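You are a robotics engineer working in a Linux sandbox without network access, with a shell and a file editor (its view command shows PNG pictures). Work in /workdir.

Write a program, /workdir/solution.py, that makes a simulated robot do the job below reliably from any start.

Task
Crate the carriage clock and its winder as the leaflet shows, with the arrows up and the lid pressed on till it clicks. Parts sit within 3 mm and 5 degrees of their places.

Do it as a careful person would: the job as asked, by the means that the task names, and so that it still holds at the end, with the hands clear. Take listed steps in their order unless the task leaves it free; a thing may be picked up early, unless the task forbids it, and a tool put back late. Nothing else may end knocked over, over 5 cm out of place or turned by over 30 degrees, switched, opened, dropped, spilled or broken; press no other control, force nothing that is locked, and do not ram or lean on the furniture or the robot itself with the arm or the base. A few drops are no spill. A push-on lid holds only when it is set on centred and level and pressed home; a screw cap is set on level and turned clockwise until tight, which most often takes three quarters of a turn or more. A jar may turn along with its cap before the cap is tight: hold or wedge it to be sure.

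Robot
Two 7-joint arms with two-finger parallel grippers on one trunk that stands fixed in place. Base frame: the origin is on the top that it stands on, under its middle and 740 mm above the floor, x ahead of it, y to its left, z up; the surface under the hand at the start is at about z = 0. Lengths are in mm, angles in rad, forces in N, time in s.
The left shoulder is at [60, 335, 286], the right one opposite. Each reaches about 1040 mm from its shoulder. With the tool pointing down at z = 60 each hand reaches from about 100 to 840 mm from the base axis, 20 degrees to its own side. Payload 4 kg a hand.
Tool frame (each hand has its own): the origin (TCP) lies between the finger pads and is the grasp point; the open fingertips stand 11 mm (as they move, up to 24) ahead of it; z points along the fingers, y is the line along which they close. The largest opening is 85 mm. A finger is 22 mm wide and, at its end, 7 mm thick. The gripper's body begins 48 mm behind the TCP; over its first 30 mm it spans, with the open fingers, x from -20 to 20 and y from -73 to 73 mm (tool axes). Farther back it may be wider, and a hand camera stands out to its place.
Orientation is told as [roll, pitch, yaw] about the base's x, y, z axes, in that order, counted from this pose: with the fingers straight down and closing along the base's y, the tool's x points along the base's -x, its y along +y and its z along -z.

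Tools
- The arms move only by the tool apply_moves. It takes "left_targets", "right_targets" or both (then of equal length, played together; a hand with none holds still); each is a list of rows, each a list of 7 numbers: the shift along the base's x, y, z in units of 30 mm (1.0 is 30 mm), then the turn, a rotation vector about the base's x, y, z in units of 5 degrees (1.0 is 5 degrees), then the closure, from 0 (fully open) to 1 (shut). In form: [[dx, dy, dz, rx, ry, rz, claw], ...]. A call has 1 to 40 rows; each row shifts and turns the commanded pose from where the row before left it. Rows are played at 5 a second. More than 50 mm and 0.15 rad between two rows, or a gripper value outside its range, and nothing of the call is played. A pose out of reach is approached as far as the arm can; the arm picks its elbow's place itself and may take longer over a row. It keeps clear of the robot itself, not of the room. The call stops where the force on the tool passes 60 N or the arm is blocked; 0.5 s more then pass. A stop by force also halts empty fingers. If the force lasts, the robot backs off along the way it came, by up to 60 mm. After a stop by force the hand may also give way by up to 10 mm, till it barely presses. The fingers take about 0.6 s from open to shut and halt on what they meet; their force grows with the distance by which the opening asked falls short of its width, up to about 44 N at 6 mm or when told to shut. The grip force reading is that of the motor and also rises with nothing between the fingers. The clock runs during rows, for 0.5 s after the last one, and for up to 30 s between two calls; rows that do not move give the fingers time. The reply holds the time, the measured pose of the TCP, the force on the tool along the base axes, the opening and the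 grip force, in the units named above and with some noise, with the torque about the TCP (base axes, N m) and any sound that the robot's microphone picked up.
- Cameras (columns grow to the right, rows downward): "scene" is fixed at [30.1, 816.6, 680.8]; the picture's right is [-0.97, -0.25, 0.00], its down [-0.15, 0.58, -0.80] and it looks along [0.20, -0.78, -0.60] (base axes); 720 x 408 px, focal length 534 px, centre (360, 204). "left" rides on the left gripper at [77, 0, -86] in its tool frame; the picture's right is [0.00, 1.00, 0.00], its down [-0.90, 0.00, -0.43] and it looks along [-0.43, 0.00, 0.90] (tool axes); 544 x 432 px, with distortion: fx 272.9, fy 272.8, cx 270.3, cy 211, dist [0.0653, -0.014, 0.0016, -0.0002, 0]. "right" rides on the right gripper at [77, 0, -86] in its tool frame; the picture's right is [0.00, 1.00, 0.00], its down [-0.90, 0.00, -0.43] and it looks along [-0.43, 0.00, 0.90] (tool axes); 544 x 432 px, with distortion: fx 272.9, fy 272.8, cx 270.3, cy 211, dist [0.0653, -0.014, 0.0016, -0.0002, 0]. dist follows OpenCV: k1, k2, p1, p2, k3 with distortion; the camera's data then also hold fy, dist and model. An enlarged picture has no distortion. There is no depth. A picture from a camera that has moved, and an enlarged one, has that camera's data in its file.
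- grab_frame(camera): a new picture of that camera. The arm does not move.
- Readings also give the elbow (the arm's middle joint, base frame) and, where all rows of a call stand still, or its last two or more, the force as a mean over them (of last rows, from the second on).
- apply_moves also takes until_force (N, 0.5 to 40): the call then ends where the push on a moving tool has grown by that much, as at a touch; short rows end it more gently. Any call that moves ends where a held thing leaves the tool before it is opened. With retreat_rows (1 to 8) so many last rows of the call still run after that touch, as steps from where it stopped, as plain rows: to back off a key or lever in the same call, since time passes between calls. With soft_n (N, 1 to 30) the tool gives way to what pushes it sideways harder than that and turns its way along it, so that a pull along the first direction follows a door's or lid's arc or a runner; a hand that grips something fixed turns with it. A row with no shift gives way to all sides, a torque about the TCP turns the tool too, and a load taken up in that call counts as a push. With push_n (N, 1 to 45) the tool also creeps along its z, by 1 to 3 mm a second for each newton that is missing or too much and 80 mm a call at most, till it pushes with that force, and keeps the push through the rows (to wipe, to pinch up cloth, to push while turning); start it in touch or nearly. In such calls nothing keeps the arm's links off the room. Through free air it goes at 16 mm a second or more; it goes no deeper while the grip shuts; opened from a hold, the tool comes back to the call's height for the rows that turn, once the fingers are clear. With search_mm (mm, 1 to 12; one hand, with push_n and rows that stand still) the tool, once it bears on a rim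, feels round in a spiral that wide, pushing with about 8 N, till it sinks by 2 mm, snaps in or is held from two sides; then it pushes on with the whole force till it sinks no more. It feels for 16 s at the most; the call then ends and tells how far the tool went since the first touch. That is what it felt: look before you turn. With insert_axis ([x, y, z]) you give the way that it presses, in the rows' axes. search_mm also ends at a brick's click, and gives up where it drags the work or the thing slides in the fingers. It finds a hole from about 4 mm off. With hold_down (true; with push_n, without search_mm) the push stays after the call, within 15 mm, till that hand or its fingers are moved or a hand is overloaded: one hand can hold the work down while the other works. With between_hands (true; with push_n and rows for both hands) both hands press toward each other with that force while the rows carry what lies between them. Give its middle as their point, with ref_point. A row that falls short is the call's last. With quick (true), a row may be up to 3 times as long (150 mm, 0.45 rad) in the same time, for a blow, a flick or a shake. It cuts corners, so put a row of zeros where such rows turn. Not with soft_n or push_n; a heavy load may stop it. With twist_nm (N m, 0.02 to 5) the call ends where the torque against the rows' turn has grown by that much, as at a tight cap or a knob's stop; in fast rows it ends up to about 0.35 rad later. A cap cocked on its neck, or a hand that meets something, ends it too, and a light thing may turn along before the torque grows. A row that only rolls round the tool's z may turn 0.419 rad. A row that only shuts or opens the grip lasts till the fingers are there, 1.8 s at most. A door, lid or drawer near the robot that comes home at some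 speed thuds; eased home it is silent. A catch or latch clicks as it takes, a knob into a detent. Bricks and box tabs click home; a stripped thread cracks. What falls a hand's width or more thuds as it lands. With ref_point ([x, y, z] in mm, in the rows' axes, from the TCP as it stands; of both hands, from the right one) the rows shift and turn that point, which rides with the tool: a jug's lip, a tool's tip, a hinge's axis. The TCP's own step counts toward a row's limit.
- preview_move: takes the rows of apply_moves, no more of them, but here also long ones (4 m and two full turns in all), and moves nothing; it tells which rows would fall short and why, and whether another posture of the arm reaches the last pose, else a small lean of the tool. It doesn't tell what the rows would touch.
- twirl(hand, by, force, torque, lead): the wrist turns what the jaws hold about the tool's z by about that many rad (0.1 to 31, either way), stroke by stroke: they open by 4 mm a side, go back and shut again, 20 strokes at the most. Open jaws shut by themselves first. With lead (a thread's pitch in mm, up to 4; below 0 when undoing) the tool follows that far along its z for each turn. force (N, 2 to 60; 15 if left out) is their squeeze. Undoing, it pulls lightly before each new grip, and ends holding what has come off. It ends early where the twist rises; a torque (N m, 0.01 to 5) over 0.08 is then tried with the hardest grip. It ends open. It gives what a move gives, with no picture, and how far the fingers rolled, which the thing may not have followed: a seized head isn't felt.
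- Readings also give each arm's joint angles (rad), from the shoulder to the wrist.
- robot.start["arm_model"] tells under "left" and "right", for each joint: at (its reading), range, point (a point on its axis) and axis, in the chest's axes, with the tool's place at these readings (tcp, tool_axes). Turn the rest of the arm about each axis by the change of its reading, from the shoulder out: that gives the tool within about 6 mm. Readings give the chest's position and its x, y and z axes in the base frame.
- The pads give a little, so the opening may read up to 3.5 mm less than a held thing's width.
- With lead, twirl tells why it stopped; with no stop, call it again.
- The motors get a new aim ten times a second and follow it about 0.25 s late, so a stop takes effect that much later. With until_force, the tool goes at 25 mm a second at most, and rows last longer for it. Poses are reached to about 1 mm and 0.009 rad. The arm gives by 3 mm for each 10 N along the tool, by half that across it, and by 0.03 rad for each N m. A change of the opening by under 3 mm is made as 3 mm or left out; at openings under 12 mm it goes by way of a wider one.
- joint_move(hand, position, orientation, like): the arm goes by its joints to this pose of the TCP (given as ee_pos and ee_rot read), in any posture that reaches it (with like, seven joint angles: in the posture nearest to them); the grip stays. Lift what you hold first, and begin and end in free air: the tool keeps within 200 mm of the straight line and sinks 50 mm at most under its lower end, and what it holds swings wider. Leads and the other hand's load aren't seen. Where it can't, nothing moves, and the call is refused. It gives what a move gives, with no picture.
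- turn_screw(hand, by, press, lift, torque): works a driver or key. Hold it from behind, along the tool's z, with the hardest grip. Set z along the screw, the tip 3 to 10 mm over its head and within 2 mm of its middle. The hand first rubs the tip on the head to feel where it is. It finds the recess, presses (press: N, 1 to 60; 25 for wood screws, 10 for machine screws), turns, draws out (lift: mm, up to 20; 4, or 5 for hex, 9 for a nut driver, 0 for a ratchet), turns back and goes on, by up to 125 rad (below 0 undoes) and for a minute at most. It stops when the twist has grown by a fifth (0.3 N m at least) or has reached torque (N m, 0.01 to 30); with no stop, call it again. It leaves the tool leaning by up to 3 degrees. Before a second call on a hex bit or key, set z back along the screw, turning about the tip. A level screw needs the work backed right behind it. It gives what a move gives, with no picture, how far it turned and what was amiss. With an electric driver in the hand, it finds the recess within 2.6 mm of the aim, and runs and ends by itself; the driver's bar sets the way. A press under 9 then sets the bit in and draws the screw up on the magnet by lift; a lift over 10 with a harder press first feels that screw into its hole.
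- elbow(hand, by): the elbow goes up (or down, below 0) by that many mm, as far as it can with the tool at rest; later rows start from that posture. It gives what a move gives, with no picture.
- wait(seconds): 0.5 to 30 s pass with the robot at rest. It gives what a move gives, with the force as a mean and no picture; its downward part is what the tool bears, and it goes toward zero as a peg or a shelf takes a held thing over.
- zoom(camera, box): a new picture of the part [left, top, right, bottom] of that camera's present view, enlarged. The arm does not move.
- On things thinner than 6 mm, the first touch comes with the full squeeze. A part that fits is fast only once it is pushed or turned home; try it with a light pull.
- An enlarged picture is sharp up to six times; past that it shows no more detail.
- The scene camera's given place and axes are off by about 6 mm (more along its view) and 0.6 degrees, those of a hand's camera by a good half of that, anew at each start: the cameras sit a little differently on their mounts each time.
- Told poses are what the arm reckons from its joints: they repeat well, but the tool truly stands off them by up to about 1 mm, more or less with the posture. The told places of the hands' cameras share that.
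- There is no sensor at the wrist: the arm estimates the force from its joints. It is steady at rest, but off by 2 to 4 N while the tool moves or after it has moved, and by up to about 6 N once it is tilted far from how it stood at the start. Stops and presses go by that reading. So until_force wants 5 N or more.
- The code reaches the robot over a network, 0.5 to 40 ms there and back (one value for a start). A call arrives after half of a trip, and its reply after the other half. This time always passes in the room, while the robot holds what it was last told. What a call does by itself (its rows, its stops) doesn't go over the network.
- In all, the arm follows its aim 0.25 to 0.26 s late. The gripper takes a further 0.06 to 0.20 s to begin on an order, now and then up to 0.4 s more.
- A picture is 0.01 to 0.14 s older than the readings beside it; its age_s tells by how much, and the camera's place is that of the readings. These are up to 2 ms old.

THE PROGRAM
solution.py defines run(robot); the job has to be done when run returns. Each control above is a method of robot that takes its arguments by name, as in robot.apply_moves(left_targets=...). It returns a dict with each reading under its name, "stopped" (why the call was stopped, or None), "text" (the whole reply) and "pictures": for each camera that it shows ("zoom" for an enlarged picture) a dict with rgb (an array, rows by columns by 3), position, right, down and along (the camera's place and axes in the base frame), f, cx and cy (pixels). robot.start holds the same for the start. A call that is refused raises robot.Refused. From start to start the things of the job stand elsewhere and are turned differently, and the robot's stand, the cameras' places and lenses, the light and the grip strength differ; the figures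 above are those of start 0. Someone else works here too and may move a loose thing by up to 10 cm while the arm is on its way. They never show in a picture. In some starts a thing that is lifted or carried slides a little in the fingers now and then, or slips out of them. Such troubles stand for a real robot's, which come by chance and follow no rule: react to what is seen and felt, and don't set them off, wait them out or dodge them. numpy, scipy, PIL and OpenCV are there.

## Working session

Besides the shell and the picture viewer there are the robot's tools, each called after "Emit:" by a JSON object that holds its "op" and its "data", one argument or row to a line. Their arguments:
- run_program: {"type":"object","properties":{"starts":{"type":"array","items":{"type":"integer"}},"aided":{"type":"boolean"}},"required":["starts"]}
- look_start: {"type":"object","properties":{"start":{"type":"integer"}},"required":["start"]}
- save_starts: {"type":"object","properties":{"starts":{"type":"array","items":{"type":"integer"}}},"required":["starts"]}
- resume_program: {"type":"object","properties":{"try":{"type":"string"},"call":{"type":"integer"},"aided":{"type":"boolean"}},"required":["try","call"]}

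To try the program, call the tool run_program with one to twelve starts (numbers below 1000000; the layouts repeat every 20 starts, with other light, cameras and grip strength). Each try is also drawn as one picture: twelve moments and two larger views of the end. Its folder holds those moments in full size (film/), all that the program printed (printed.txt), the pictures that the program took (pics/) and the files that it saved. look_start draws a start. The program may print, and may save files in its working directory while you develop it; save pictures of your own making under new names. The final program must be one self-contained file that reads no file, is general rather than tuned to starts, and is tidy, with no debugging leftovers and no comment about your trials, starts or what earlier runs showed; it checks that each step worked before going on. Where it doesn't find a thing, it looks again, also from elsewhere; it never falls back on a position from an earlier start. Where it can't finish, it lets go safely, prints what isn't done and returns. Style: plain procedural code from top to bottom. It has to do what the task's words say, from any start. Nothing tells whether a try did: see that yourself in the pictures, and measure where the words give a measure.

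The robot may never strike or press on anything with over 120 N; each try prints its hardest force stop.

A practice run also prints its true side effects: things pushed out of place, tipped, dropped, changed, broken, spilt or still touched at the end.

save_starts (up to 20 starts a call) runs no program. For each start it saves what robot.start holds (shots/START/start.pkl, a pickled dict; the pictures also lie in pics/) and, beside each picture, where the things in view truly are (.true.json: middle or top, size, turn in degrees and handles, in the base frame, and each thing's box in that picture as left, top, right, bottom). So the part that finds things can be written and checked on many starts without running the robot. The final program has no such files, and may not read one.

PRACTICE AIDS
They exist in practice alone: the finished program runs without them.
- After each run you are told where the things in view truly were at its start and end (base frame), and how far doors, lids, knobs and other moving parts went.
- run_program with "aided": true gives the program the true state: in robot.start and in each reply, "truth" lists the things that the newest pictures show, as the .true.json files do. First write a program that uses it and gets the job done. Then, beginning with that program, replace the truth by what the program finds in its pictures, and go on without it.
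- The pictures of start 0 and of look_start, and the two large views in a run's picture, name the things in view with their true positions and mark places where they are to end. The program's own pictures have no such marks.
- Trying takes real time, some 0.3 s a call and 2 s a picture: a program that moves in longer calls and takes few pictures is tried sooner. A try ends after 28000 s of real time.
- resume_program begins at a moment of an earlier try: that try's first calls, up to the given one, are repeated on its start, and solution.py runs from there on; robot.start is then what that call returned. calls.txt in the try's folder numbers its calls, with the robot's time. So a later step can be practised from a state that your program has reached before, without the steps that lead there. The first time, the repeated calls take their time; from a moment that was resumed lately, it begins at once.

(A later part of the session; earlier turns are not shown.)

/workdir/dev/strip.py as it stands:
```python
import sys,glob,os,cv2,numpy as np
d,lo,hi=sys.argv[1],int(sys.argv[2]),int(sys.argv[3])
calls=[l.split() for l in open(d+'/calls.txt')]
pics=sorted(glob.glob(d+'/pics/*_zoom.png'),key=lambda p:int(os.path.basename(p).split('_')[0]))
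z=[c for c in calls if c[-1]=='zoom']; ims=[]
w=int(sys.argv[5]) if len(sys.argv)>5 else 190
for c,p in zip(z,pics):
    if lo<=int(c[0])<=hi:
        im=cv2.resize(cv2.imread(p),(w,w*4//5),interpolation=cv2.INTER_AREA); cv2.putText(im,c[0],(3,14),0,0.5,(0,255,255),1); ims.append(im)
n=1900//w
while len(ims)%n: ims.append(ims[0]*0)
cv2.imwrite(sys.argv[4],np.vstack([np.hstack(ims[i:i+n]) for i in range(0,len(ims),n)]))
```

```bash
cd /workdir; python3 - <<'E'
for s in (227,223,217,226):
    calls=[l.split()[-1] for l in open(f'/workdir/runs/050_start{s}/calls.txt')]
    print(s,[i+1 for i in range(len(calls)) if calls[i:i+3]==['zoom']*3 and calls[i-1]!='zoom'])
E
python3 dev/strip.py runs/050_start227 110 330 dev/s227.png 235; python3 dev/strip.py runs/050_start223 55 112 dev/s223.png 310; ls dev; cat dev/x_log.py | head -80
```

```text
227 [27, 51, 83, 118, 145, 184, 219, 224, 228, 239, 246, 281, 398]
223 [26, 54]
217 [26, 60, 99, 141, 168, 200, 232, 266, 298, 336, 379, 445, 486]
226 [28, 60, 166, 207, 243, 273, 305, 340, 372, 410, 449, 490, 531]
a_head.py
b_geom.py
c_parts.py
catA.png
catB.png
d_arm.py
e_edges.py
ef_find.py
f_look.py
g_plan.py
h_work.py
lg
lib0.py
lid049.png
lidsite.py
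mk.sh
mont.py
odd
ortho.py
s201.png
s202.png
s203.png
s206a.png
s206b.png
s207.png
s223.png
s227.png
strip.py
survey.pkl
vs
x_exp.py
x_exp2.py
x_log.py
x_res.py
x_util.py
y_fake.py
y_off.py
y_sim.py


# ======== development logging
import pickle, time
np.set_printoptions(precision=2,suppress=True,linewidth=200)
LOG=open('log.txt','w',buffering=1); CL={'n':0,'t':0,'v':0,'res':[]}
def brief(T): return np.r_[T[:3,3],Rotation.from_matrix(T[:3,:3]).as_euler('xyz',degrees=True)].round(2)
def loc(T): return brief(inverse(state['crate'])@T) if state.get('crate') is not None else brief(T)
def log(*a): print(f"[{CL['n']} {CL['t']:.0f}]",*a,file=LOG)
class Spy:
    def __init__(s,r): s.r=r; s.start=r.start; s.Refused=r.Refused
    def __getattr__(s,k):
        def f(**kw):
            CL['n']+=1
            try: r=getattr(s.r,k)(**kw)
            except s.Refused as e: log('REFUSED',k,str(e)[:200]); raise
            CL['t']=r.get('t',CL['t'])
            if k not in('zoom','grab_frame'):
                h=kw.get('hand') or ('left' if 'left_targets' in kw else 'right')
                extra=[l[:150] for l in r['text'].split('\n') if l and not l.startswith(('left_','right_','chest','t:','left joints','right joints','stops so far','Played','played','Pictures','pictures'))]
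                p=np.array(r[h+'_ee_pos']); p=carry(inverse(state['crate']),p) if state.get('crate') is not None else p
                log('   ',k[:5],h[0],p.round(1),'F',r[h+'_contact_force'],'o',r[h+'_opening'],{a:b for a,b in kw.items() if a in('until_force','push_n')} or '','STOP'*bool(r['stopped']),extra or '')
            return r
        return f
def wrap(name,show):
    f=globals()[name]
    def g(*a,**k):
        t=time.process_time(); r=f(*a,**k); m=show(r,*a,**k)
        if m is not None: log(name,m,f'{time.process_time()-t:.1f}s' if time.process_time()-t>1 else '')
        return r
    globals()[name]=g
def _look(v,robot,hand,points=None):
    CL['v']+=1; v['id']=CL['v']
    q=dict(v,rgb=cv2.imencode('.jpg',v['rgb'].astype(np.uint8),[1,96,cv2.IMWRITE_JPEG_SAMPLING_FACTOR,cv2.IMWRITE_JPEG_SAMPLING_FACTOR_444])[1].ravel(),who=hand,state={k:({a:b for a,b in x.items() if a!='lens'} if k in HANDS else x) for k,x in state.items()})
    pickle.dump(q,open(f"v{CL['v']:03d}.pkl",'wb'))
wrap('look',_look)
FITS=[]
def _fit(r,views,shape,frame,spread,blockers,pivot=None,roam=True):
    import sys
    who=sys._getframe(2).f_code.co_name
    if who=='refit': who=sys._getframe(4).f_code.co_name
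    if who in('search','<listcomp>','calibrate') or who=='right_way_round' and (r[1]<.45 or shape['size'][2]>5): return None
    FITS.append(dict(who=who,views=[v.get('id') for v in views],shape={k:shape[k] for k in('size','solids','edges')},frame=frame,spread=spread,blockers=blockers.astype(np.float32),pivot=pivot,result=r))
    if sys._getframe(2).f_code.co_name=='refit': CL['tries']=CL.get('tries',[])+[(len(FITS)-1,round(float(r[1]),2),r[2],r[0])]; CL['who']=who; CL['from']=frame; return None
    return f"#{len(FITS)-1} {who} v{[v.get('id') for v in views]} sup {r[1]:.2f} n {r[2]} d {np.round(apart(frame,r[0]),2)} {loc(r[0])}"
wrap('fit',_fit)
def _refit(r,views,name,*a,**k):
    T=CL.pop('tries'); P=state['parts'][name]; k=[t for t in T if t[3] is P] or T
    return f"#{k[0][0]} {CL['who']} v{[v.get('id') for v in views]} {'' if r else 'UNSEEN '}sup {[t[1] for t in T]} n {k[0][2]} d {np.round(apart(CL['from'],P),1)} {loc(P).round(1)}"
wrap('refit',_refit)
wrap('search',lambda r,views,shape,b:f"{shape['size']} v{[v.get('id') for v in views]} {r[1]:.2f} {loc(r[0])}")
wrap('calibrate',lambda r,robot,hand:f"{hand} {r}")
wrap('plan',lambda r,name:f"{name} n {len(r[0])} final {r[1]} "+(f"{r[0][0][0]} w {r[0][0][2]} o {r[0][0][3]} slant {slant(state['parts'][name]@r[0][0][1]):.0f}/{slant(r[0][0][4]@r[0][0][1]):.0f} goal {loc(r[0][0][4])}" if r[0] else ''))
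wrap('travel',lambda r,*a:None if r else 'FAILED')
wrap('lower',lambda r,robot,hand,h,*a:f"to {h:.1f} F {state[hand]['force']} o {state[hand]['opening']} part {loc(state[hand]['at']@state[hand]['grip']).round(1)}")
for _n in ('inspect','pick','slides_in','drops_on','clicks_home','pressed_down'): wrap(_n,lambda r,*a,**k:f"-> {r}")
def _mp(r,robot,name,skip):
    CL['res'].append(name.replace('foam ','').replace(' panel','').replace('post ','p')+':'+r[0]); return f"{name} ==> {r}"
wrap('move_part',_mp)
_run=run
def run(robot):
    try: _run(Spy(robot))
    finally:
        pickle.dump(FITS,open('fits.pkl','wb')); print(' '.join(CL['res']),'t',round(CL['t']),'pics',CL['v'],'cpu',round(time.process_time()))
```

View /workdir/dev/s227.png

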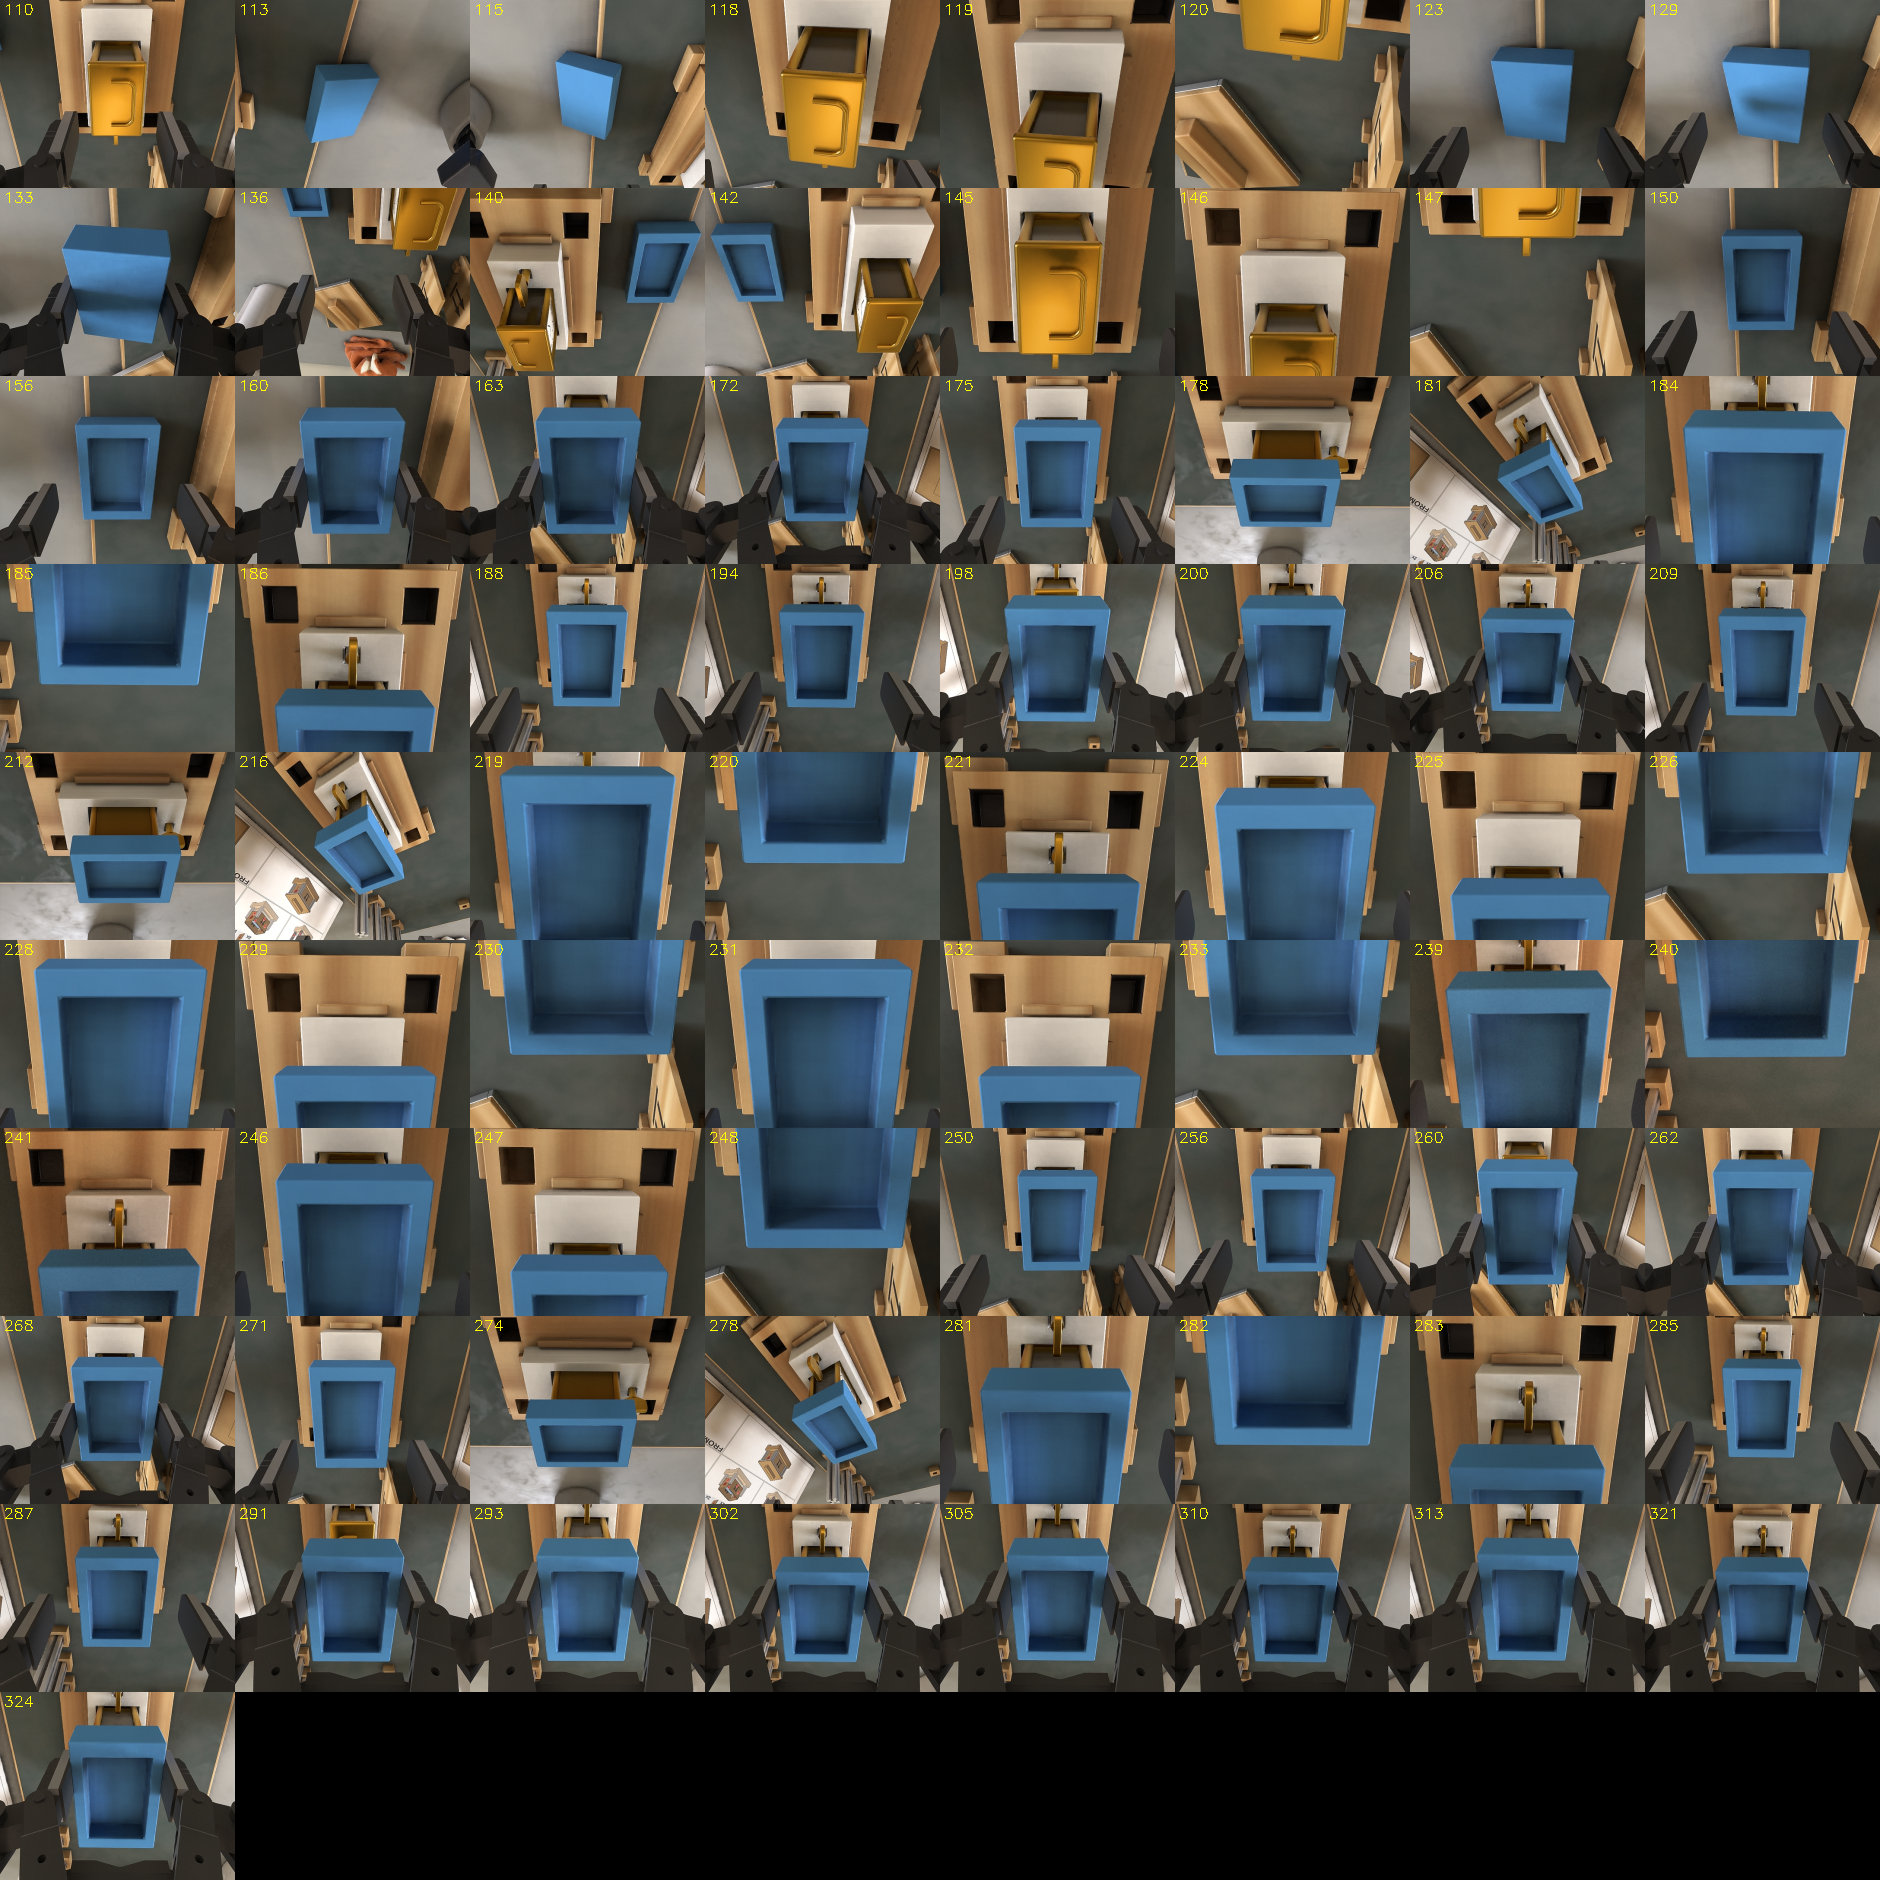

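View /workdir/dev/s223.png

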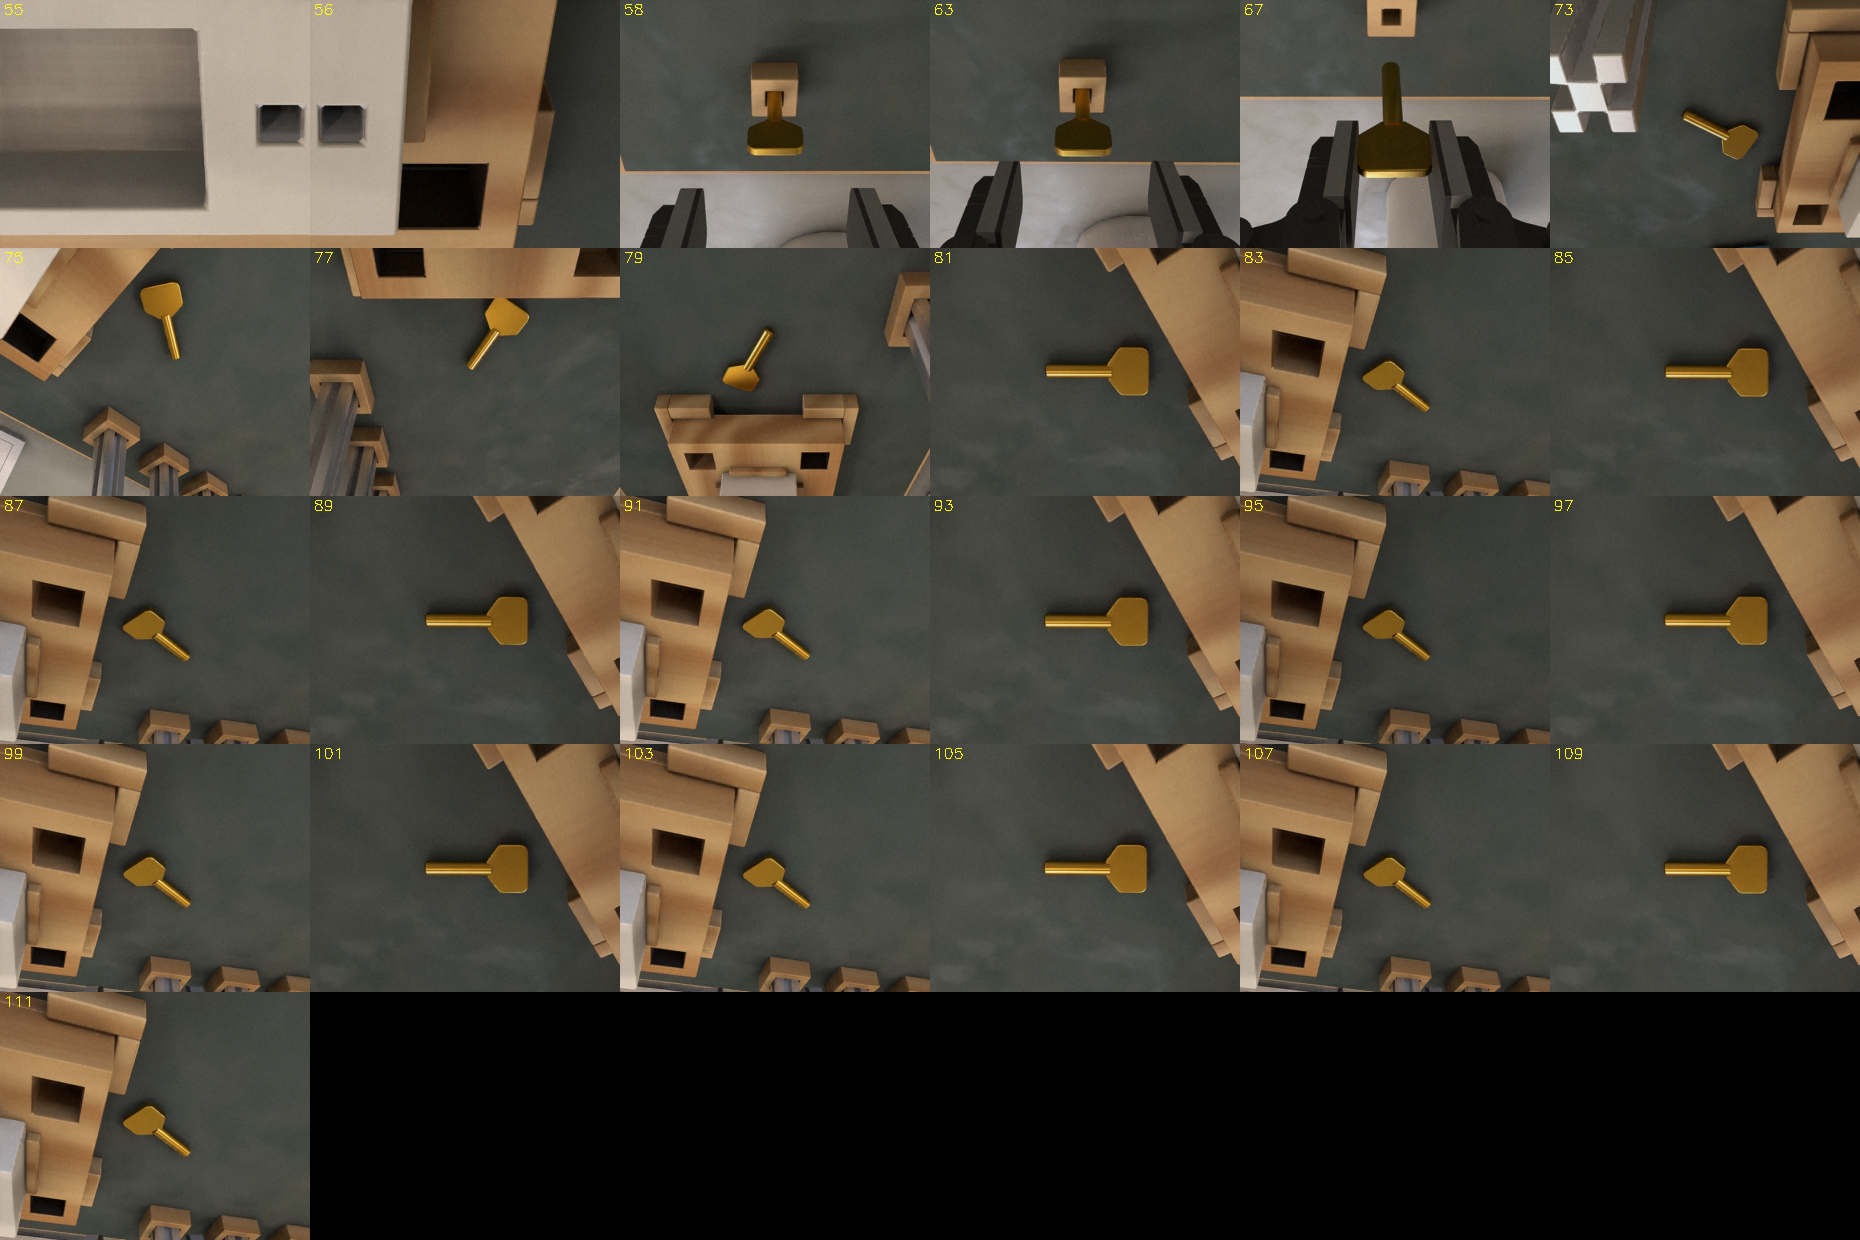

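```bash
cd /workdir; ls runs | sed 's/_start.*//' | uniq -c | tr '\n' ' '; echo; for d in runs/0[2-4]*_start*; do if [ -f $d/log.txt ] && ! grep -q "def emulate\|x_exp\|DROP" $d/solution.py; then r=$(grep -E -o "[a-z0-9]+:(lost|stuck|again)" $d/printed.txt | tr '\n' ' '); n=$(grep -E -o ":placed" $d/printed.txt | wc -l); echo "$(basename $d) $n $r"; fi; done | awk 'NF>2' | cut -c1-150; cat dev/odd | head -30; cat dev/x_exp2.py | head -60
```

```text
      1 002       1 003       1 004       1 005       1 006       1 007       1 008       1 009       1 010       1 011       3 012      12 013       4 014       3 015       1 016       1 017       3 018       1 019       1 020       1 021       3 022       1 023       3 024       3 025       1 026       1 027       1 028       1 029       3 030       4 031       1 032       2 033       4 034       8 035       8 036       8 037       6 038      10 039       3 040      12 041       8 042       1 043       1 044       6 045       4 046       4 047      12 048      12 049      12 050 
#!/bin/bash
# unusual events of runs
for r in /workdir/runs/$1*; do echo "$(basename $r) $(tail -1 $r/printed.txt)"; grep -h "STOP\|REFUSED\|FAILED\|UNSEEN\|heard\|-> False\|==> \(again\|stuck\)" $r/log.txt | grep -v "o 0.0 {'until_force': 8} STOP\|'push_n': 25} *\['heard: snap" | sed 's/  */ /g; s/the commanded pose.*//' | cut -c1-150 | head -${2:-12}; done

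def rep(tag,h,r):
    d=difference(state[h]['aim'],state[h]['at'])
    extra=[l[:150] for l in r['text'].split('\n') if not l.startswith(('left_','right_','chest','t:','left joints','right joints'))]
    print(tag,r['t'],d[0].round(1),(d[1]*1000).round(),state[h]['joints'].round(2),posture(h,state[h]['at'][None])[0][0].round(2),r[h+'_elbow'],extra,round(time.time()-state['t0'],1))
def run(robot):
    truth_init(robot); state['t0']=time.time()
    for h in HANDS:
        line(robot,h,pose((-100,0,0))@state[h]['aim']); straighten(robot,h,park_pose(h))
    h='left'
    A=upright((346,306,200),306); B=upright((335,80,200),90)
    def reset(T):
        straighten(robot,h,T); rep('jm',h,note(robot.wait(seconds=0.5)))
    reset(A)
    rep('combined',h,play(robot,h,leg(h,A,B)))
    rep('elbow',h,note(robot.elbow(hand=h,by=300.)))
    rep('back',h,play(robot,h,leg(h,B,A)))
    rep('elbow',h,note(robot.elbow(hand=h,by=300.)))
    reset(A)
    A2=upright((346,306,200),90)
    rep('roll',h,play(robot,h,between(A,A2,45,0.4,-1)))
    rep('shift',h,play(robot,h,leg(h,A2,B)))
    rep('shift',h,play(robot,h,leg(h,B,upright((335,-150,200),90))))
    rep('roll',h,play(robot,h,between(state[h]['aim'],upright((335,-150,200),250),45,0.4)))
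    rep('shift',h,play(robot,h,leg(h,state[h]['aim'],upright((400,450,200),250))))
    reset(B)
    rep('slow',h,play(robot,h,between(B,upright((335,180,200),90),3.17,0.1)))
    rep('slow',h,play(robot,h,between(state[h]['aim'],B,45,0.1)))
    rep('slowrot',h,play(robot,h,between(B,upright((335,80,200),170),45,0.0377)))
    rep('slowrot',h,play(robot,h,between(state[h]['aim'],B,45,0.14)))
    for k in range(6):
        d=difference(state[h]['at'],B); print('   off',d[0].round(1),(d[1]*1000).round())
        T=state[h]['aim'].copy(); T[:3,3]+=d[0]; T[:3,:3]=turn(d[1])@T[:3,:3]
        rep('fix',h,play(robot,h,[T]))
```

```bash
cd /workdir; for d in runs/03[5-9]_start* runs/04[0-8]_start*; do echo "$(basename $d | sed 's/_start/ /') $(wc -l < $d/solution.py) $(grep -a -E ':placed|:lost' $d/printed.txt | tail -1 | sed -E 's/[a-z0-9]+:placed ?/./g; s/ ?t [0-9]+ pics.*//')"; done | awk '{k=$1" "$3; if(k!=p){printf "\n%s (%s lines): ",$1,$3; p=k}; s=""; for(i=4;i<=NF;i++) s=s" "$i; printf "[%s%s] ",$2,s}' | cut -c1-700; ls /tmp/*.py; ls runs/047_start*/ -d; tail -40 runs/047_start*/solution.py | tail -45
```

```text
035 (1421 lines): [48] [50] [52] [53] [55] [56] [58] [64] 
036 (1427 lines): [60] [62] [66] [67] [68] [69] [71] [78] 
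037 (1458 lines): [80] [82] [83] [85] [88] [92] [93] [96] 
038 (1466 lines): [101] [104] [105] [108] [112] [116] 
039 (1523 lines): [120] [121] [123] [124] [125] [130] [133] [134] [135] [137] 
040 (1543 lines): [122] [126] [137] 
041 (1534 lines): [142] [143] [146] [147] [148] [149] [151] [152] [156] [157] [158] [159] 
042 (1556 lines): [160] [161] [164] [165] [168] [170] [172] [175] 
043 (7 lines): [160] 
044 (8 lines): [149] 
045 (1560 lines): [160] [163] [164] [165] [167] [172] 
046 (1564 lines): [166] [169] [171] [174] 
047 (1565 lines): [162] [171] [174] [178] 
048 (1540 lines): [180] [181] [183] [185] [186] [191] [192] [193] [194] [196] [198] [199] 
/tmp/again.py
/tmp/clk.py
/tmp/core.py
/tmp/drop.py
/tmp/drop2.py
/tmp/drop3.py
/tmp/drop4.py
/tmp/e.py
/tmp/e1.py
/tmp/exp1.py
/tmp/grid.py
/tmp/lib.py
/tmp/o1.py
/tmp/o2.py
/tmp/o3.py
/tmp/o4.py
/tmp/off.py
/tmp/off_old.py
/tmp/off_sim.py
/tmp/q.py
/tmp/q2.py
/tmp/s1.py
/tmp/short.py
/tmp/t1.py
/tmp/t10.py
/tmp/t2.py
/tmp/t3.py
/tmp/t4.py
/tmp/t5.py
/tmp/t6.py
/tmp/t7.py
/tmp/t8.py
/tmp/t9.py
/tmp/v1.py
/tmp/v2.py
/tmp/v3.py
/tmp/v4.py
runs/047_start162/
runs/047_start171/
runs/047_start174/
runs/047_start178/tail: option used in invalid context -- 4
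```

```bash
cd /workdir; cat runs/048_start194/printed.txt | tail -3 | cut -c1-300; for d in runs/03[5-9]_start* runs/04[0-8]_start*; do [ -f $d/log.txt ] && echo "$(basename $d | sed 's/_start/ /') $(grep -a -o -E 'move_part .* ==> [a-z]+' $d/log.txt | sed -E 's/move_part (foam )?//; s/ panel//; s/post /p/; s/.* ==> placed/./; s/ ==> /:/' | tr '\n' ' ' | sed 's/\. /./g')"; done | awk '{if($1!=p){printf "\n%s: ",$1; p=$1}; $1=""; printf "[%s] ",$0}' | cut -c1-900; echo; cat /tmp/drop4.py
```

```text
The clock is crated and the lid is on.
bed:p winder:p clock:l clock:l clock:p cap:p p1:p p2:p p3:p p4:l p4:p far:p near:p left:p right:p lid:p t 796 pics 179 cpu 39

035: [ 48 .........near:lost] [ 50 .............] [ 52 .............] [ 53 .............] [ 55 bed:lost .............] [ 56 .............] [ 58 ..clock:lost clock:lost .........right:lost ..] [ 64 .............] 
036: [ 60 .............] [ 62 .............] [ 66 ..clock:lost clock:lost ...........] [ 67 ...cap:lost cap:lost ..........] [ 68 .............] [ 69 .............] [ 71 .............] [ 78 ..clock:lost clock:lost ...........] 
037: [ 80 bed:lost bed:again bed:lost .winder:lost .clock:lost .cap:lost .p1:lost ..p3:lost ...near:lost .left:lost ..lid:lost .] [ 82 bed:lost .winder:lost .clock:again clock:lost clock:lost clock:lost .cap:lost .p1:lost ..p3:lost ..near:lost .left:lost ..lid:lost .] [ 83 bed:lost .winder:lost .clock:lost clock:lost clock:lost ..p1:lost ..p3:lost ...near:lost .left:lost ..lid:lost .] [ 85 bed:lost .winder:lost winder:stuck winder:stuck winder:stuck winder:stuck winder:stuck winder:stuck winder:stuck winder:stuck winder:stuck clock:lost clock:lost clock:lost clock:stuck clock:lost clock:lost .cap:lost .p1:lost p1:stuck p1:stuck p1:stuck p1:stuck p1:stuck p1:stuck p1:stuck p1:stuck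 p1:stuck .p3:lost ...near:lost left:lost .lid:lost .] [ 88 bed:lost winder:stuck winder:stuck winder:stuck winder:stuck winder:stuck winder:stuck winder:stuck winder:stuck winder:stuck winder:stuck clock:stuck 
038: [ 101 bed:lost .winder:lost p1:lost p1:lost p1:lost .p3:lost .] [ 104 bed:lost bed:lost .winder:lost winder:stuck winder:stuck winder:stuck winder:stuck winder:stuck p1:lost p1:again p1:lost p1:lost .p3:lost .] [ 105 bed:lost .winder:lost winder:stuck winder:stuck winder:stuck winder:stuck winder:stuck p1:lost p3:lost .] [ 108 bed:lost .winder:lost p1:lost p1:lost p1:lost .p3:lost .] [ 112 bed:lost bed:lost .winder:lost p1:lost p1:again p1:lost p1:lost .p3:lost .] [ 116 bed:lost .winder:lost p1:lost .p3:lost p3:lost .] 
039: [ 120 .............] [ 121 .............] [ 123 ..clock:lost clock:lost ....p3:lost .......] [ 124 ..clock:again ...........] [ 125 ..clock:lost clock:lost ...........] [ 130 bed:lost .............] [ 133 .............] [ 134 ..clock:lost clock:lost ...........] [ 135 .............] [ 137 ..........left:lost left:lost left:stuck left:stuck left:stuck left:stuck left:stuck left:stuck left:stuck left:stuck] 
040: [ 122 bed:again .winder:again .clock:again .cap:lost cap:again ..p2:again .p3:again ...near:again near:stuck near:stuck left:again left:lost ..] [ 126 bed:again .winder:again .clock:lost clock:lost clock:again .cap:again ..p2:again .p3:again ...near:again near:stuck left:again ...] [ 137 bed:again .winder:again .clock:again .cap:again ..p2:again .p3:again ...near:again near:stuck left:again ...] 
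041: [ 142 .......p4:lost p4:again p4:lost ......] [ 143 ..clock:lost clock:lost clock:lost ....p3:lost .......] [ 146 ..clock:lost clock:lost ...........] [ 147 .......p4:lost ...left:lost ..lid:lost .] [ 148 .............] [ 149 .............] [ 151 .............] [ 152 ..clock:lost ...........] [ 156 .............] [ 157 .............] [ 158 ..clock:lost clock:lost ...........] [ 159 .............] 
042: [ 160 .winder:lost winder:stuck winder:lost winder:again winder:stuck winder:lost winder:again winder:stuck winder:again winder:stuck] [ 161 .winder:lost winder:lost .] [ 164 .winder:lost winder:lost winder:stuck winder:stuck winder:stuck winder:stuck winder:stuck winder:stuck winder:stuck winder:stuck] [ 165 .winder:lost winder:lost winder:stuck winder:stuck winder:stuck winder:stuck winder:stuck winder:stuck winder:stuck winder:stuck] [ 168 .winder:lost winder:lost .] [ 170 .winder:lost winder:lost .] [ 172 .winder:lost winder:lost winder:stuck winder:stuck winder:stuck winder:stuck winder:stuck winder:lost winder:stuck winder:stuck] [ 175 .winder:lost winder:lost .] 
045: [ 160 .winder:lost winder:lost .] [ 163 .winder:lost winder:lost .] [ 164 .winder:lost winder:stuck winder:stuck winder:stuck winder:stuck winder:stuck winder:stuck winder:stuck winder:stuck winder:stuck] [ 165 bed:lost .winder:lost winder:lost .] [ 167 .winder:lost winder:lost .] [ 172 .winder:lost winder:lost .] 
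046: [ 166 .winder:lost winder:stuck winder:stuck winder:stuck winder:stuck winder:stuck winder:stuck winder:stuck winder:stuck winder:stuck] [ 169 .winder:lost winder:lost winder:stuck winder:stuck winder:stuck winder:stuck winder:stuck winder:stuck winder:stuck winder:stuck] [ 171 .winder:lost winder:lost winder:lost winder:lost winder:lost winder:lost winder:lost winder:lost winder:lost winder:lost] [ 174 .winder:lost winder:lost winder:lost winder:lost winder:lost .] 
047: [ 162 .winder:lost winder:lost winder:stuck winder:stuck winder:stuck winder:stuck winder:stuck winder:stuck winder:stuck winder:stuck] [ 171 .winder:lost winder:stuck winder:stuck winder:stuck winder:stuck winder:stuck winder:stuck winder:stuck winder:stuck winder:stuck] [ 174 .winder:lost winder:lost winder:lost winder:again winder:lost winder:lost winder:stuck winder:stuck winder:lost winder:lost] [ 178 .winder:lost winder:lost .] 
048: [ 180 bed:lost .............] [ 181 .............] [ 183 ..clock:lost clock:lost ...........] [ 185 ..clock:lost clock:lost ...........] [ 186 ..clock:lost clock:lost ...........] [ 191 ..clock:again ...........] [ 192 .............] [ 193 .............] [ 194 ..clock:lost clock:lost .....p4:lost ......] [ 196 .............] [ 198 ..clock:lost clock:lost ...........] [ 199 .............] 



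DROP={'winder':1}; ONLY=('foam bed','winder')
_br=bring
def bring(robot,hand,frame):
    arm=state[hand]; name=arm['load']
    if DROP.get(name,0)>0 and np.linalg.norm((frame-state['crate'])[:2,3])<150:
        DROP[name]-=1; rng=np.random.default_rng(int(robot.start['pictures']['scene']['rgb'].sum())+DROP[name])
        P=state['parts'][name]
        for k in range(40):
            mid=P.copy(); w=rng.uniform(0.05,0.6); mid[:3,3]=(1-w)*P[:3,3]+w*frame[:3,3]
            mid=pose(mid[:3,3])@spin(rng.uniform(-90,90))@pose(axes=mid[:3,:3])@spin(rng.choice([-20,20]),X)
            T=feasible(hand,(mid@inverse(arm['grip']))[None],15)[0]
            if len(T) and travel(robot,hand,T[0]): break
        c=arm['closure']; o=max(0.,1-(arm['width']+7)/85); z=[0,0,0.02,0,0,0]
        log('DROP',name,loc(state['parts'][name]))
        note(robot.apply_moves(**{hand+'_targets':[z+[c],z+[o],z+[o],z+[o]]}))
        note(robot.apply_moves(**{hand+'_targets':[[0]*6+[c]]}))
        CL['res'].append('!'); see_load(robot,hand); return False
    return _br(robot,hand,frame)
_install=install
def install(robot,name):
    if name not in ONLY: return True
    if not _install(robot,name): CL['res'].append('GAVEUP-'+name)
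    return True
```

```bash
cd /workdir; cat dev/mk.sh; cat dev/y_off.py | cut -c1-220; cat dev/y_sim.py | cut -c1-220; wc -l dev/y_fake.py; cat dev/lg; cat /tmp/short.py | cut -c1-200
```

```text
#!/bin/bash
export LC_ALL=C; cd /workdir; cat dev/[a-h]*_*.py > /tmp/core.py; cat /tmp/core.py dev/y_off.py > /tmp/off.py; cat /tmp/core.py dev/x_log.py $1 > solution.py
# offline helpers
import pickle,glob,json,time,sys
from PIL import Image
np.set_printoptions(precision=2,suppress=True,linewidth=170)
NONE=np.zeros((0,15))
def load(f,opening=None):
    q=pickle.load(open(f,'rb'))
    if 'at' in q: 
        v=dict(q); v['rgb']=(cv2.imdecode(q['rgb'],1) if q['rgb'].ndim==1 else q['rgb']).astype(np.float32); return v
    v=dict(q); v.update(rgb=q['rgb'].astype(np.float32),at=pose(q['position'],np.c_[q['right'],q['down'],q['along']]),centre=np.array([q['cx'],q['cy']]))
    v['hand']=moved(q['tool'][None],gripper(opening))[0] if opening is not None else NONE
    return v
def draw(v,items,zoom=2,blockers=NONE,gain=1.):
    im=cv2.resize(np.clip(v['rgb']*gain,0,255).astype(np.uint8),None,fx=zoom,fy=zoom,interpolation=cv2.INTER_CUBIC)
    for sh,fr,col in items:
        p,_=seen_edges(v,sh,fr,np.vstack([blockers,v['hand']]))
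        for u in project(v,p)[0]: cv2.circle(im,tuple(int(round(c*8)) for c in (u+.5)*zoom-.5),10,col,-1,cv2.LINE_AA,3)
    return im
def sheet(ims,cols,out='/tmp/m1.png'):
    h=max(i.shape[0] for i in ims); w=max(i.shape[1] for i in ims); M=np.zeros((h*((len(ims)+cols-1)//cols),w*cols,3),np.uint8)
    for k,i in enumerate(ims): M[k//cols*h:k//cols*h+i.shape[0],k%cols*w:k%cols*w+i.shape[1]]=i
    Image.fromarray(M).save(out)
def brief(T): return np.r_[T[:3,3],Rotation.from_matrix(T[:3,:3]).as_euler('xyz',degrees=True)].round(2)
def truths(s):
    T=[]
    for c in ('scene','left','right'): T+=json.load(open(f'/workdir/shots/{s%20}/pics/000_{c}.true.json'))['things']
    return {t['name']:t for t in T}
def view_of(run,i): return load(glob.glob(f'/workdir/runs/{run}*/v{i:03d}.pkl')[0])
def fits_of(run): return pickle.load(open(glob.glob(f'/workdir/runs/{run}*/fits.pkl')[0],'rb'))
def restore(v):
    state.clear(); state.update(v['state']); state.setdefault('chance',np.random.default_rng(0))
def showfit(run,k,zoom=1,which=None):
    f=fits_of(run)[k]; sh=f['shape']
    return [draw(view_of(run,i),[(sh,f['result'][0],(255,0,255))],zoom,f['blockers']) for i in f['views'][which or slice(None)]]
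def prof(v,frame,a,b,w=(0,0,0),thr=4,res=0.05):
    from scipy.ndimage import gaussian_filter1d as g
    from scipy.signal import find_peaks
    a=np.array(a,float);b=np.array(b,float);L=np.linalg.norm(b-a);s=np.arange(0,L,res); acc=0
    for k in np.linspace(-1,1,15):
        u=project(v,carry(frame,a+np.outer(s/L,b-a)+k*np.array(w)))[0]
        acc=acc+cv2.remap(v['rgb'],u[None].astype(np.float32),None,cv2.INTER_CUBIC)[0]/15
    d=g(acc,0.12/res,axis=0,order=1)/res; m=np.linalg.norm(d,axis=1)
    pk,_=find_peaks(m,height=thr,prominence=thr); i=np.argmax(abs(b-a))
    return [(round(float((a+(b-a)*s[k]/L)[i]),2),int(np.sign(d[k].sum())*m[k])) for k in pk]
def ortho(v,frame,o,u,w,U,W,res=8,gain=1.,tick=5):
    a,b=np.meshgrid(np.arange(U[0],U[1],1/res),np.arange(W[1],W[0],-1/res))
    P=np.array(o,float)+a[...,None]*np.array(u)+b[...,None]*np.array(w)
    im=np.clip(gain*cv2.remap(v['rgb'],project(v,carry(frame,P))[0].astype(np.float32),None,cv2.INTER_CUBIC),0,255).astype(np.uint8)
    for x in range(int(np.ceil(U[0]/tick))*tick,int(U[1]),tick):
        for y in range(int(np.ceil(W[0]/tick))*tick,int(W[1]),tick):
            cv2.circle(im,(int((x-U[0])*res),int((W[1]-y)*res)),2 if x%(2*tick)==0 and y%(2*tick)==0 else 1,(0,255,255) if x*y else (255,0,0),-1)
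    return im
# kinematic dry run of the whole job: python dev/y_sim.py layouts [seed]
exec(open('/tmp/off.py').read()); exec(open('/workdir/dev/y_fake.py').read())
S={k%20:v for k,v in pickle.load(open('/workdir/dev/survey.pkl','rb')).items()}
TN={'foam bed':'foam bed','clock':'carriage clock','foam cap':'foam cap','lid':'crate lid'}
OUT=[]; PROB=[]
see_part=lambda *a:True
see_site=lambda *a:state['crate']
see_load=lambda r,h:state[h]['load'] is not None
look=lambda *a,**k:None
def insert(robot,hand,place):
    shift_hand(robot,hand,raised(place,shape_of(state[hand]['load']).get('short',0))@inverse(state[hand]['grip'])); return True
def check(robot,hand,name,site,place): state['parts'][name]=place; return 'placed'
def squeeze(robot,hand,name):
    arm,frame=state[hand],state['parts'][name]; set_fingers(robot,hand,arm['width']); arm.update(load=name,grip=inverse(arm['at'])@frame)
def locate(robot,name,loose):
    shape,frame=shape_of(name),state['parts'][name]; n=0
    level=unit(frame[:3,:3].T[np.argsort(np.abs(frame[2,:3])-0.2*np.array([1,0,2]))[:2]]*(1,1,0))
    for side in (level[0],-level[0],level[1],-level[1]):
        n+=bool(go_and_see(robot,corners_of(name)[1::2],150+max(shape['size']),unit(Z+0.7*side),[name]))
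        if n==2: break
    else: OUT.append('NOVIEW')
    state['parts'][name]=resting(shape,frame[None])[0]
    return True
_route=route
def route(hand,end,world,margin):
    t=time.process_time(); r=_route(hand,end,world,margin); t=time.process_time()-t
    if r is None or t>.7: PROB.append((pickle.dumps({k:({a:b for a,b in x.items() if a!='lens'} if k in HANDS else x) for k,x in state.items()}),hand,end,world))
    if r is None and margin<10: OUT.append('X'+hand[0]+'L'*bool(state[hand]['load']))
    return r
_plan=plan
def plan(name):
    t=time.process_time(); f,final=_plan(name); t=time.process_time()-t
    if not f: OUT.append(name+':NONE')
    else:
        h,g,w,o,G=f[0]; sl=slant(state['parts'][name]@g),slant(G@g)
        if max(sl)>25 or not final: OUT.append(f'{name[-5:]}:{h[0]} n{len(f)} w{w} o{o:.0f} {sl[0]:.0f}/{sl[1]:.0f}'+('' if final else ' '+str(brief(inverse(state["crate"])@G)[[0,1,5]].round().astype(int).tolist()))+(f' 
    return f,final
def simulate(n,seed):
    OUT.clear(); T=truths(n); R=Fake(n); begin(R); draw_back(R); rng=np.random.default_rng(seed*100+n); state['chance']=rng
    set_crate(pose((*T['crate base']['centre'][:2],34))@spin(-90))
    if 'crate leaflet' in T: state['leaflet']=placed(pose((*T['crate leaflet']['centre'][:2],0))@spin(-90)@pose((0,0,132.5))@spin(-27,X),[box((0,0,0),(430,12,300))])
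    for k,tn in TN.items():
        t=T[tn]; F=pose(t['centre'])@spin(t['yaw'])
        if t['tilt']>80: F=F@spin(180*(seed%2))@spin(-90 if n in(3,5) else 90,X)
        elif t['tilt'] and n in S:
            F=max((search([dict(v,rgb=v['rgb'].astype(np.float32))],shape_of(k),things([k])) for v in S[n][2:7]),key=lambda e:e[1])[0]
            if np.linalg.norm(F[:3,3]-t['centre'])>12: F=pose(t['centre'])@spin(t['yaw'])
        state['parts'][k]=F
    if seed>1:
        k=rng.choice(list(TN))
        for _ in range(50):
            F=resting(shape_of(k),(pose(np.r_[rng.uniform(-70,70,2),0])@state['parts'][k]@spin(0))[None])
            if clearance(F,placed(pose(),shape_of(k)['hull']),things([k]))[0]>8: state['parts'][k]=F[0]; OUT.append('moved '+k); break
    t0=time.process_time()
    for name in list(PARTS)[1:]:
        if not install(R,name): OUT.append(name+' FAILED'); break
    for h in HANDS:
        if not park(R,h): OUT.append('NOPARK')
    return f"{n}/{seed} t{R.t:.0f} cpu{time.process_time()-t0:.0f} "+' | '.join(OUT),list(PROB)
def job(a): PROB.clear(); return simulate(*a)
if __name__=='__main__':
    from multiprocessing import Pool
    allp=[]
    for line,p in Pool(2).imap(job,[(n,s) for n in eval(sys.argv[1]) for s in eval(sys.argv[2])]): print(line,flush=True); allp+=p
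    pickle.dump(allp,open('/tmp/probs.pkl','wb'))
17 dev/y_fake.py
#!/bin/bash
# lg RUN [from-regex] [lines] [all]
f=$(ls -d /workdir/runs/$1*/log.txt | head -1)
if [ -n "$4" ]; then cat $f; else grep -v "^\[[0-9 ]*\]     \(joint\|apply\).* o [0-9.]* *\({[^}]*}\)\? *$" $f; fi | sed -n "/${2:-.}/,\$p" | sed 's/  */ /g; s/\[ /[/g; s/ \]/]/g; s/\. / /g' | cut -c1-190 | head -${3:-60}

_install=install
def install(robot,name):
    return _install(robot,name) if name in ('foam bed','winder','clock','foam cap') else True
```

```bash
cd /workdir; for r in 046_start171 047_start174 047_start162 046_start169; do echo "=== $r"; sed -n '/DROP/,$p' runs/$r/log.txt | grep -E "DROP|plan|pick|move_part|see_load|search|slides_in" | grep -v "stuck" | cut -c1-170 | uniq -f3 | head -22; done
```

```text
=== 046_start171
[88 143] DROP winder [-300.87  -75.27   92.47  -19.21   -0.09  -18.91]
[92 148] move_part winder ==> lost 
[100 165] search (24, 7, 50) v[29, 30] 0.54 [-292.53  -54.16   18.88   92.6     3.63  153.78] 
[100 165] plan winder n 2 final False left w 24 o 46.0 slant 4/0 goal [160.     0.    17.5   90.     0.    45.07] 
[111 180] refit #37 see_load v[33] sup [0.84, 0.93] n 87 d [1.2 2.6] [-293.3  -53.9   63.5   90.2    5.8  154.4] 
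[111 180] pick -> True 
[115 187] refit #39 see_load v[34] sup [0.82, 0.91, 0.89] n 87 d [1.1 2.8] [160.6  -0.2  53.6  93.   -0.4  44.9] 
[117 188] refit #41 see_load v[35] sup [0.93, 0.93] n 87 d [0.1 0.3] [160.    0.1  52.7  90.2  -0.1  44.8] 
[126 200] move_part winder ==> lost 1.4s
[132 210] plan winder n 5 final False left w 24 o 46.0 slant 46/46 goal [-160.     -0.     39.      0.      0.     90.07] 
[144 233] pick -> False 
[144 233] move_part winder ==> lost 
[149 246] plan winder n 3 final False left w 24 o 46.0 slant 32/30 goal [160.     0.    17.5   90.     0.    45.07] 
[162 261] pick -> False 
[162 261] move_part winder ==> lost 1.0s
[167 269] plan winder n 3 final False left w 24 o 46.0 slant 33/30 goal [160.     0.    17.5   90.     0.    45.07] 
[179 292] pick -> False 
[179 292] move_part winder ==> lost 1.0s
[184 307] plan winder n 5 final False left w 24 o 32.0 slant 32/30 goal [160.     0.    17.5   90.     0.    45.07] 
[200 342] pick -> False 
[200 342] move_part winder ==> lost 1.1s
[204 356] plan winder n 3 final False left w 24 o 46.0 slant 33/30 goal [160.     0.    17.5   90.     0.    45.07] 
=== 047_start174
[73 105] DROP winder [-224.08  -57.41  100.07  -19.3     1.72  -27.81]
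[77 110] move_part winder ==> lost 
[85 130] search (24, 7, 50) v[27, 28] 0.52 [-209.81  -33.08   18.48   92.05   -2.84  156.29] 
[85 130] plan winder n 5 final False right w 24 o 46.0 slant 3/0 goal [-280.   -100.     17.5    90.     -0.    134.79] 
[95 144] pick -> False 
[95 144] move_part winder ==> lost 
[99 154] plan winder n 3 final False right w 24 o 46.0 slant 31/30 goal [-280.   -100.     17.5    90.      0.   -135.21] 
[114 176] pick -> False 
[114 176] move_part winder ==> lost 
[118 185] plan winder n 6 final False right w 24 o 46.0 slant 5/0 goal [-280.   -100.     17.5    90.     -0.    134.79] 
[121 196] move_part winder ==> again 
[121 196] plan winder n 5 final False right w 24 o 46.0 slant 4/0 goal [-280.   -100.     17.5    90.     -0.    134.79] 
[134 210] refit #46 see_load v[40] sup [0.77, 0.74, 0.85, 0.9] n 68 d [3.6 3.9] [-210.   -33.    61.3   86.1    7.3  160.4] 
[134 210] pick -> True 
[137 219] refit #47 see_load v[41] sup [0.88, 0.9, 0.88] n 68 d [0.2 0.4] [160.    0.4  52.5  90.4   0.4  -0.5] 
[138 219] refit #50 see_load v[42] sup [0.9, 0.9, 0.88] n 68 d [0.2 0.3] [160.    0.5  52.7  90.6   0.5  -0.5] 
[147 230] move_part winder ==> lost 
[151 240] plan winder n 3 final False left w 24 o 46.0 slant 33/30 goal [160.    -0.    17.5   90.     0.    -0.21] 
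[167 269] pick -> False 
[167 269] move_part winder ==> lost 
[173 279] plan winder n 0 final False  
[185 302] plan winder n 3 final False left w 24 o 46.0 slant 32/30 goal [160.    -0.    17.5   90.     0.    -0.21] 
=== 047_start162
[68 121] DROP winder [-243.17  -62.75   97.4   -20.49   -0.22   59.19]
[72 126] move_part winder ==> lost 
[80 138] search (24, 7, 50) v[26, 27] 0.52 [-263.35  -49.57   19.23   92.1     6.44 -125.66] 
[80 138] plan winder n 2 final False left w 24 o 46.0 slant 33/30 goal [-280.   -100.     17.5    90.      0.    134.97] 
[94 157] pick -> False 
[94 157] move_part winder ==> lost 
[98 162] plan winder n 0 final False  
=== 046_start169
[67 105] DROP winder [-179.24  -50.17  104.41  -20.44   -0.89   57.94]
[71 110] move_part winder ==> lost 
[79 120] search (24, 7, 50) v[26, 27] 0.59 [-199.44  -36.21   19.46   92.35    7.04 -127.25] 
[79 120] plan winder n 2 final False right w 24 o 46.0 slant 43/45 goal [-280.   -100.     17.5    90.      0.    -44.99] 
[84 133] move_part winder ==> lost 1.0s
[100 161] search (24, 7, 50) v[31, 32] 0.41 [-250.46  -29.81   18.43   91.45   -3.85 -118.1 ] 
[100 161] plan winder n 0 final False  
```

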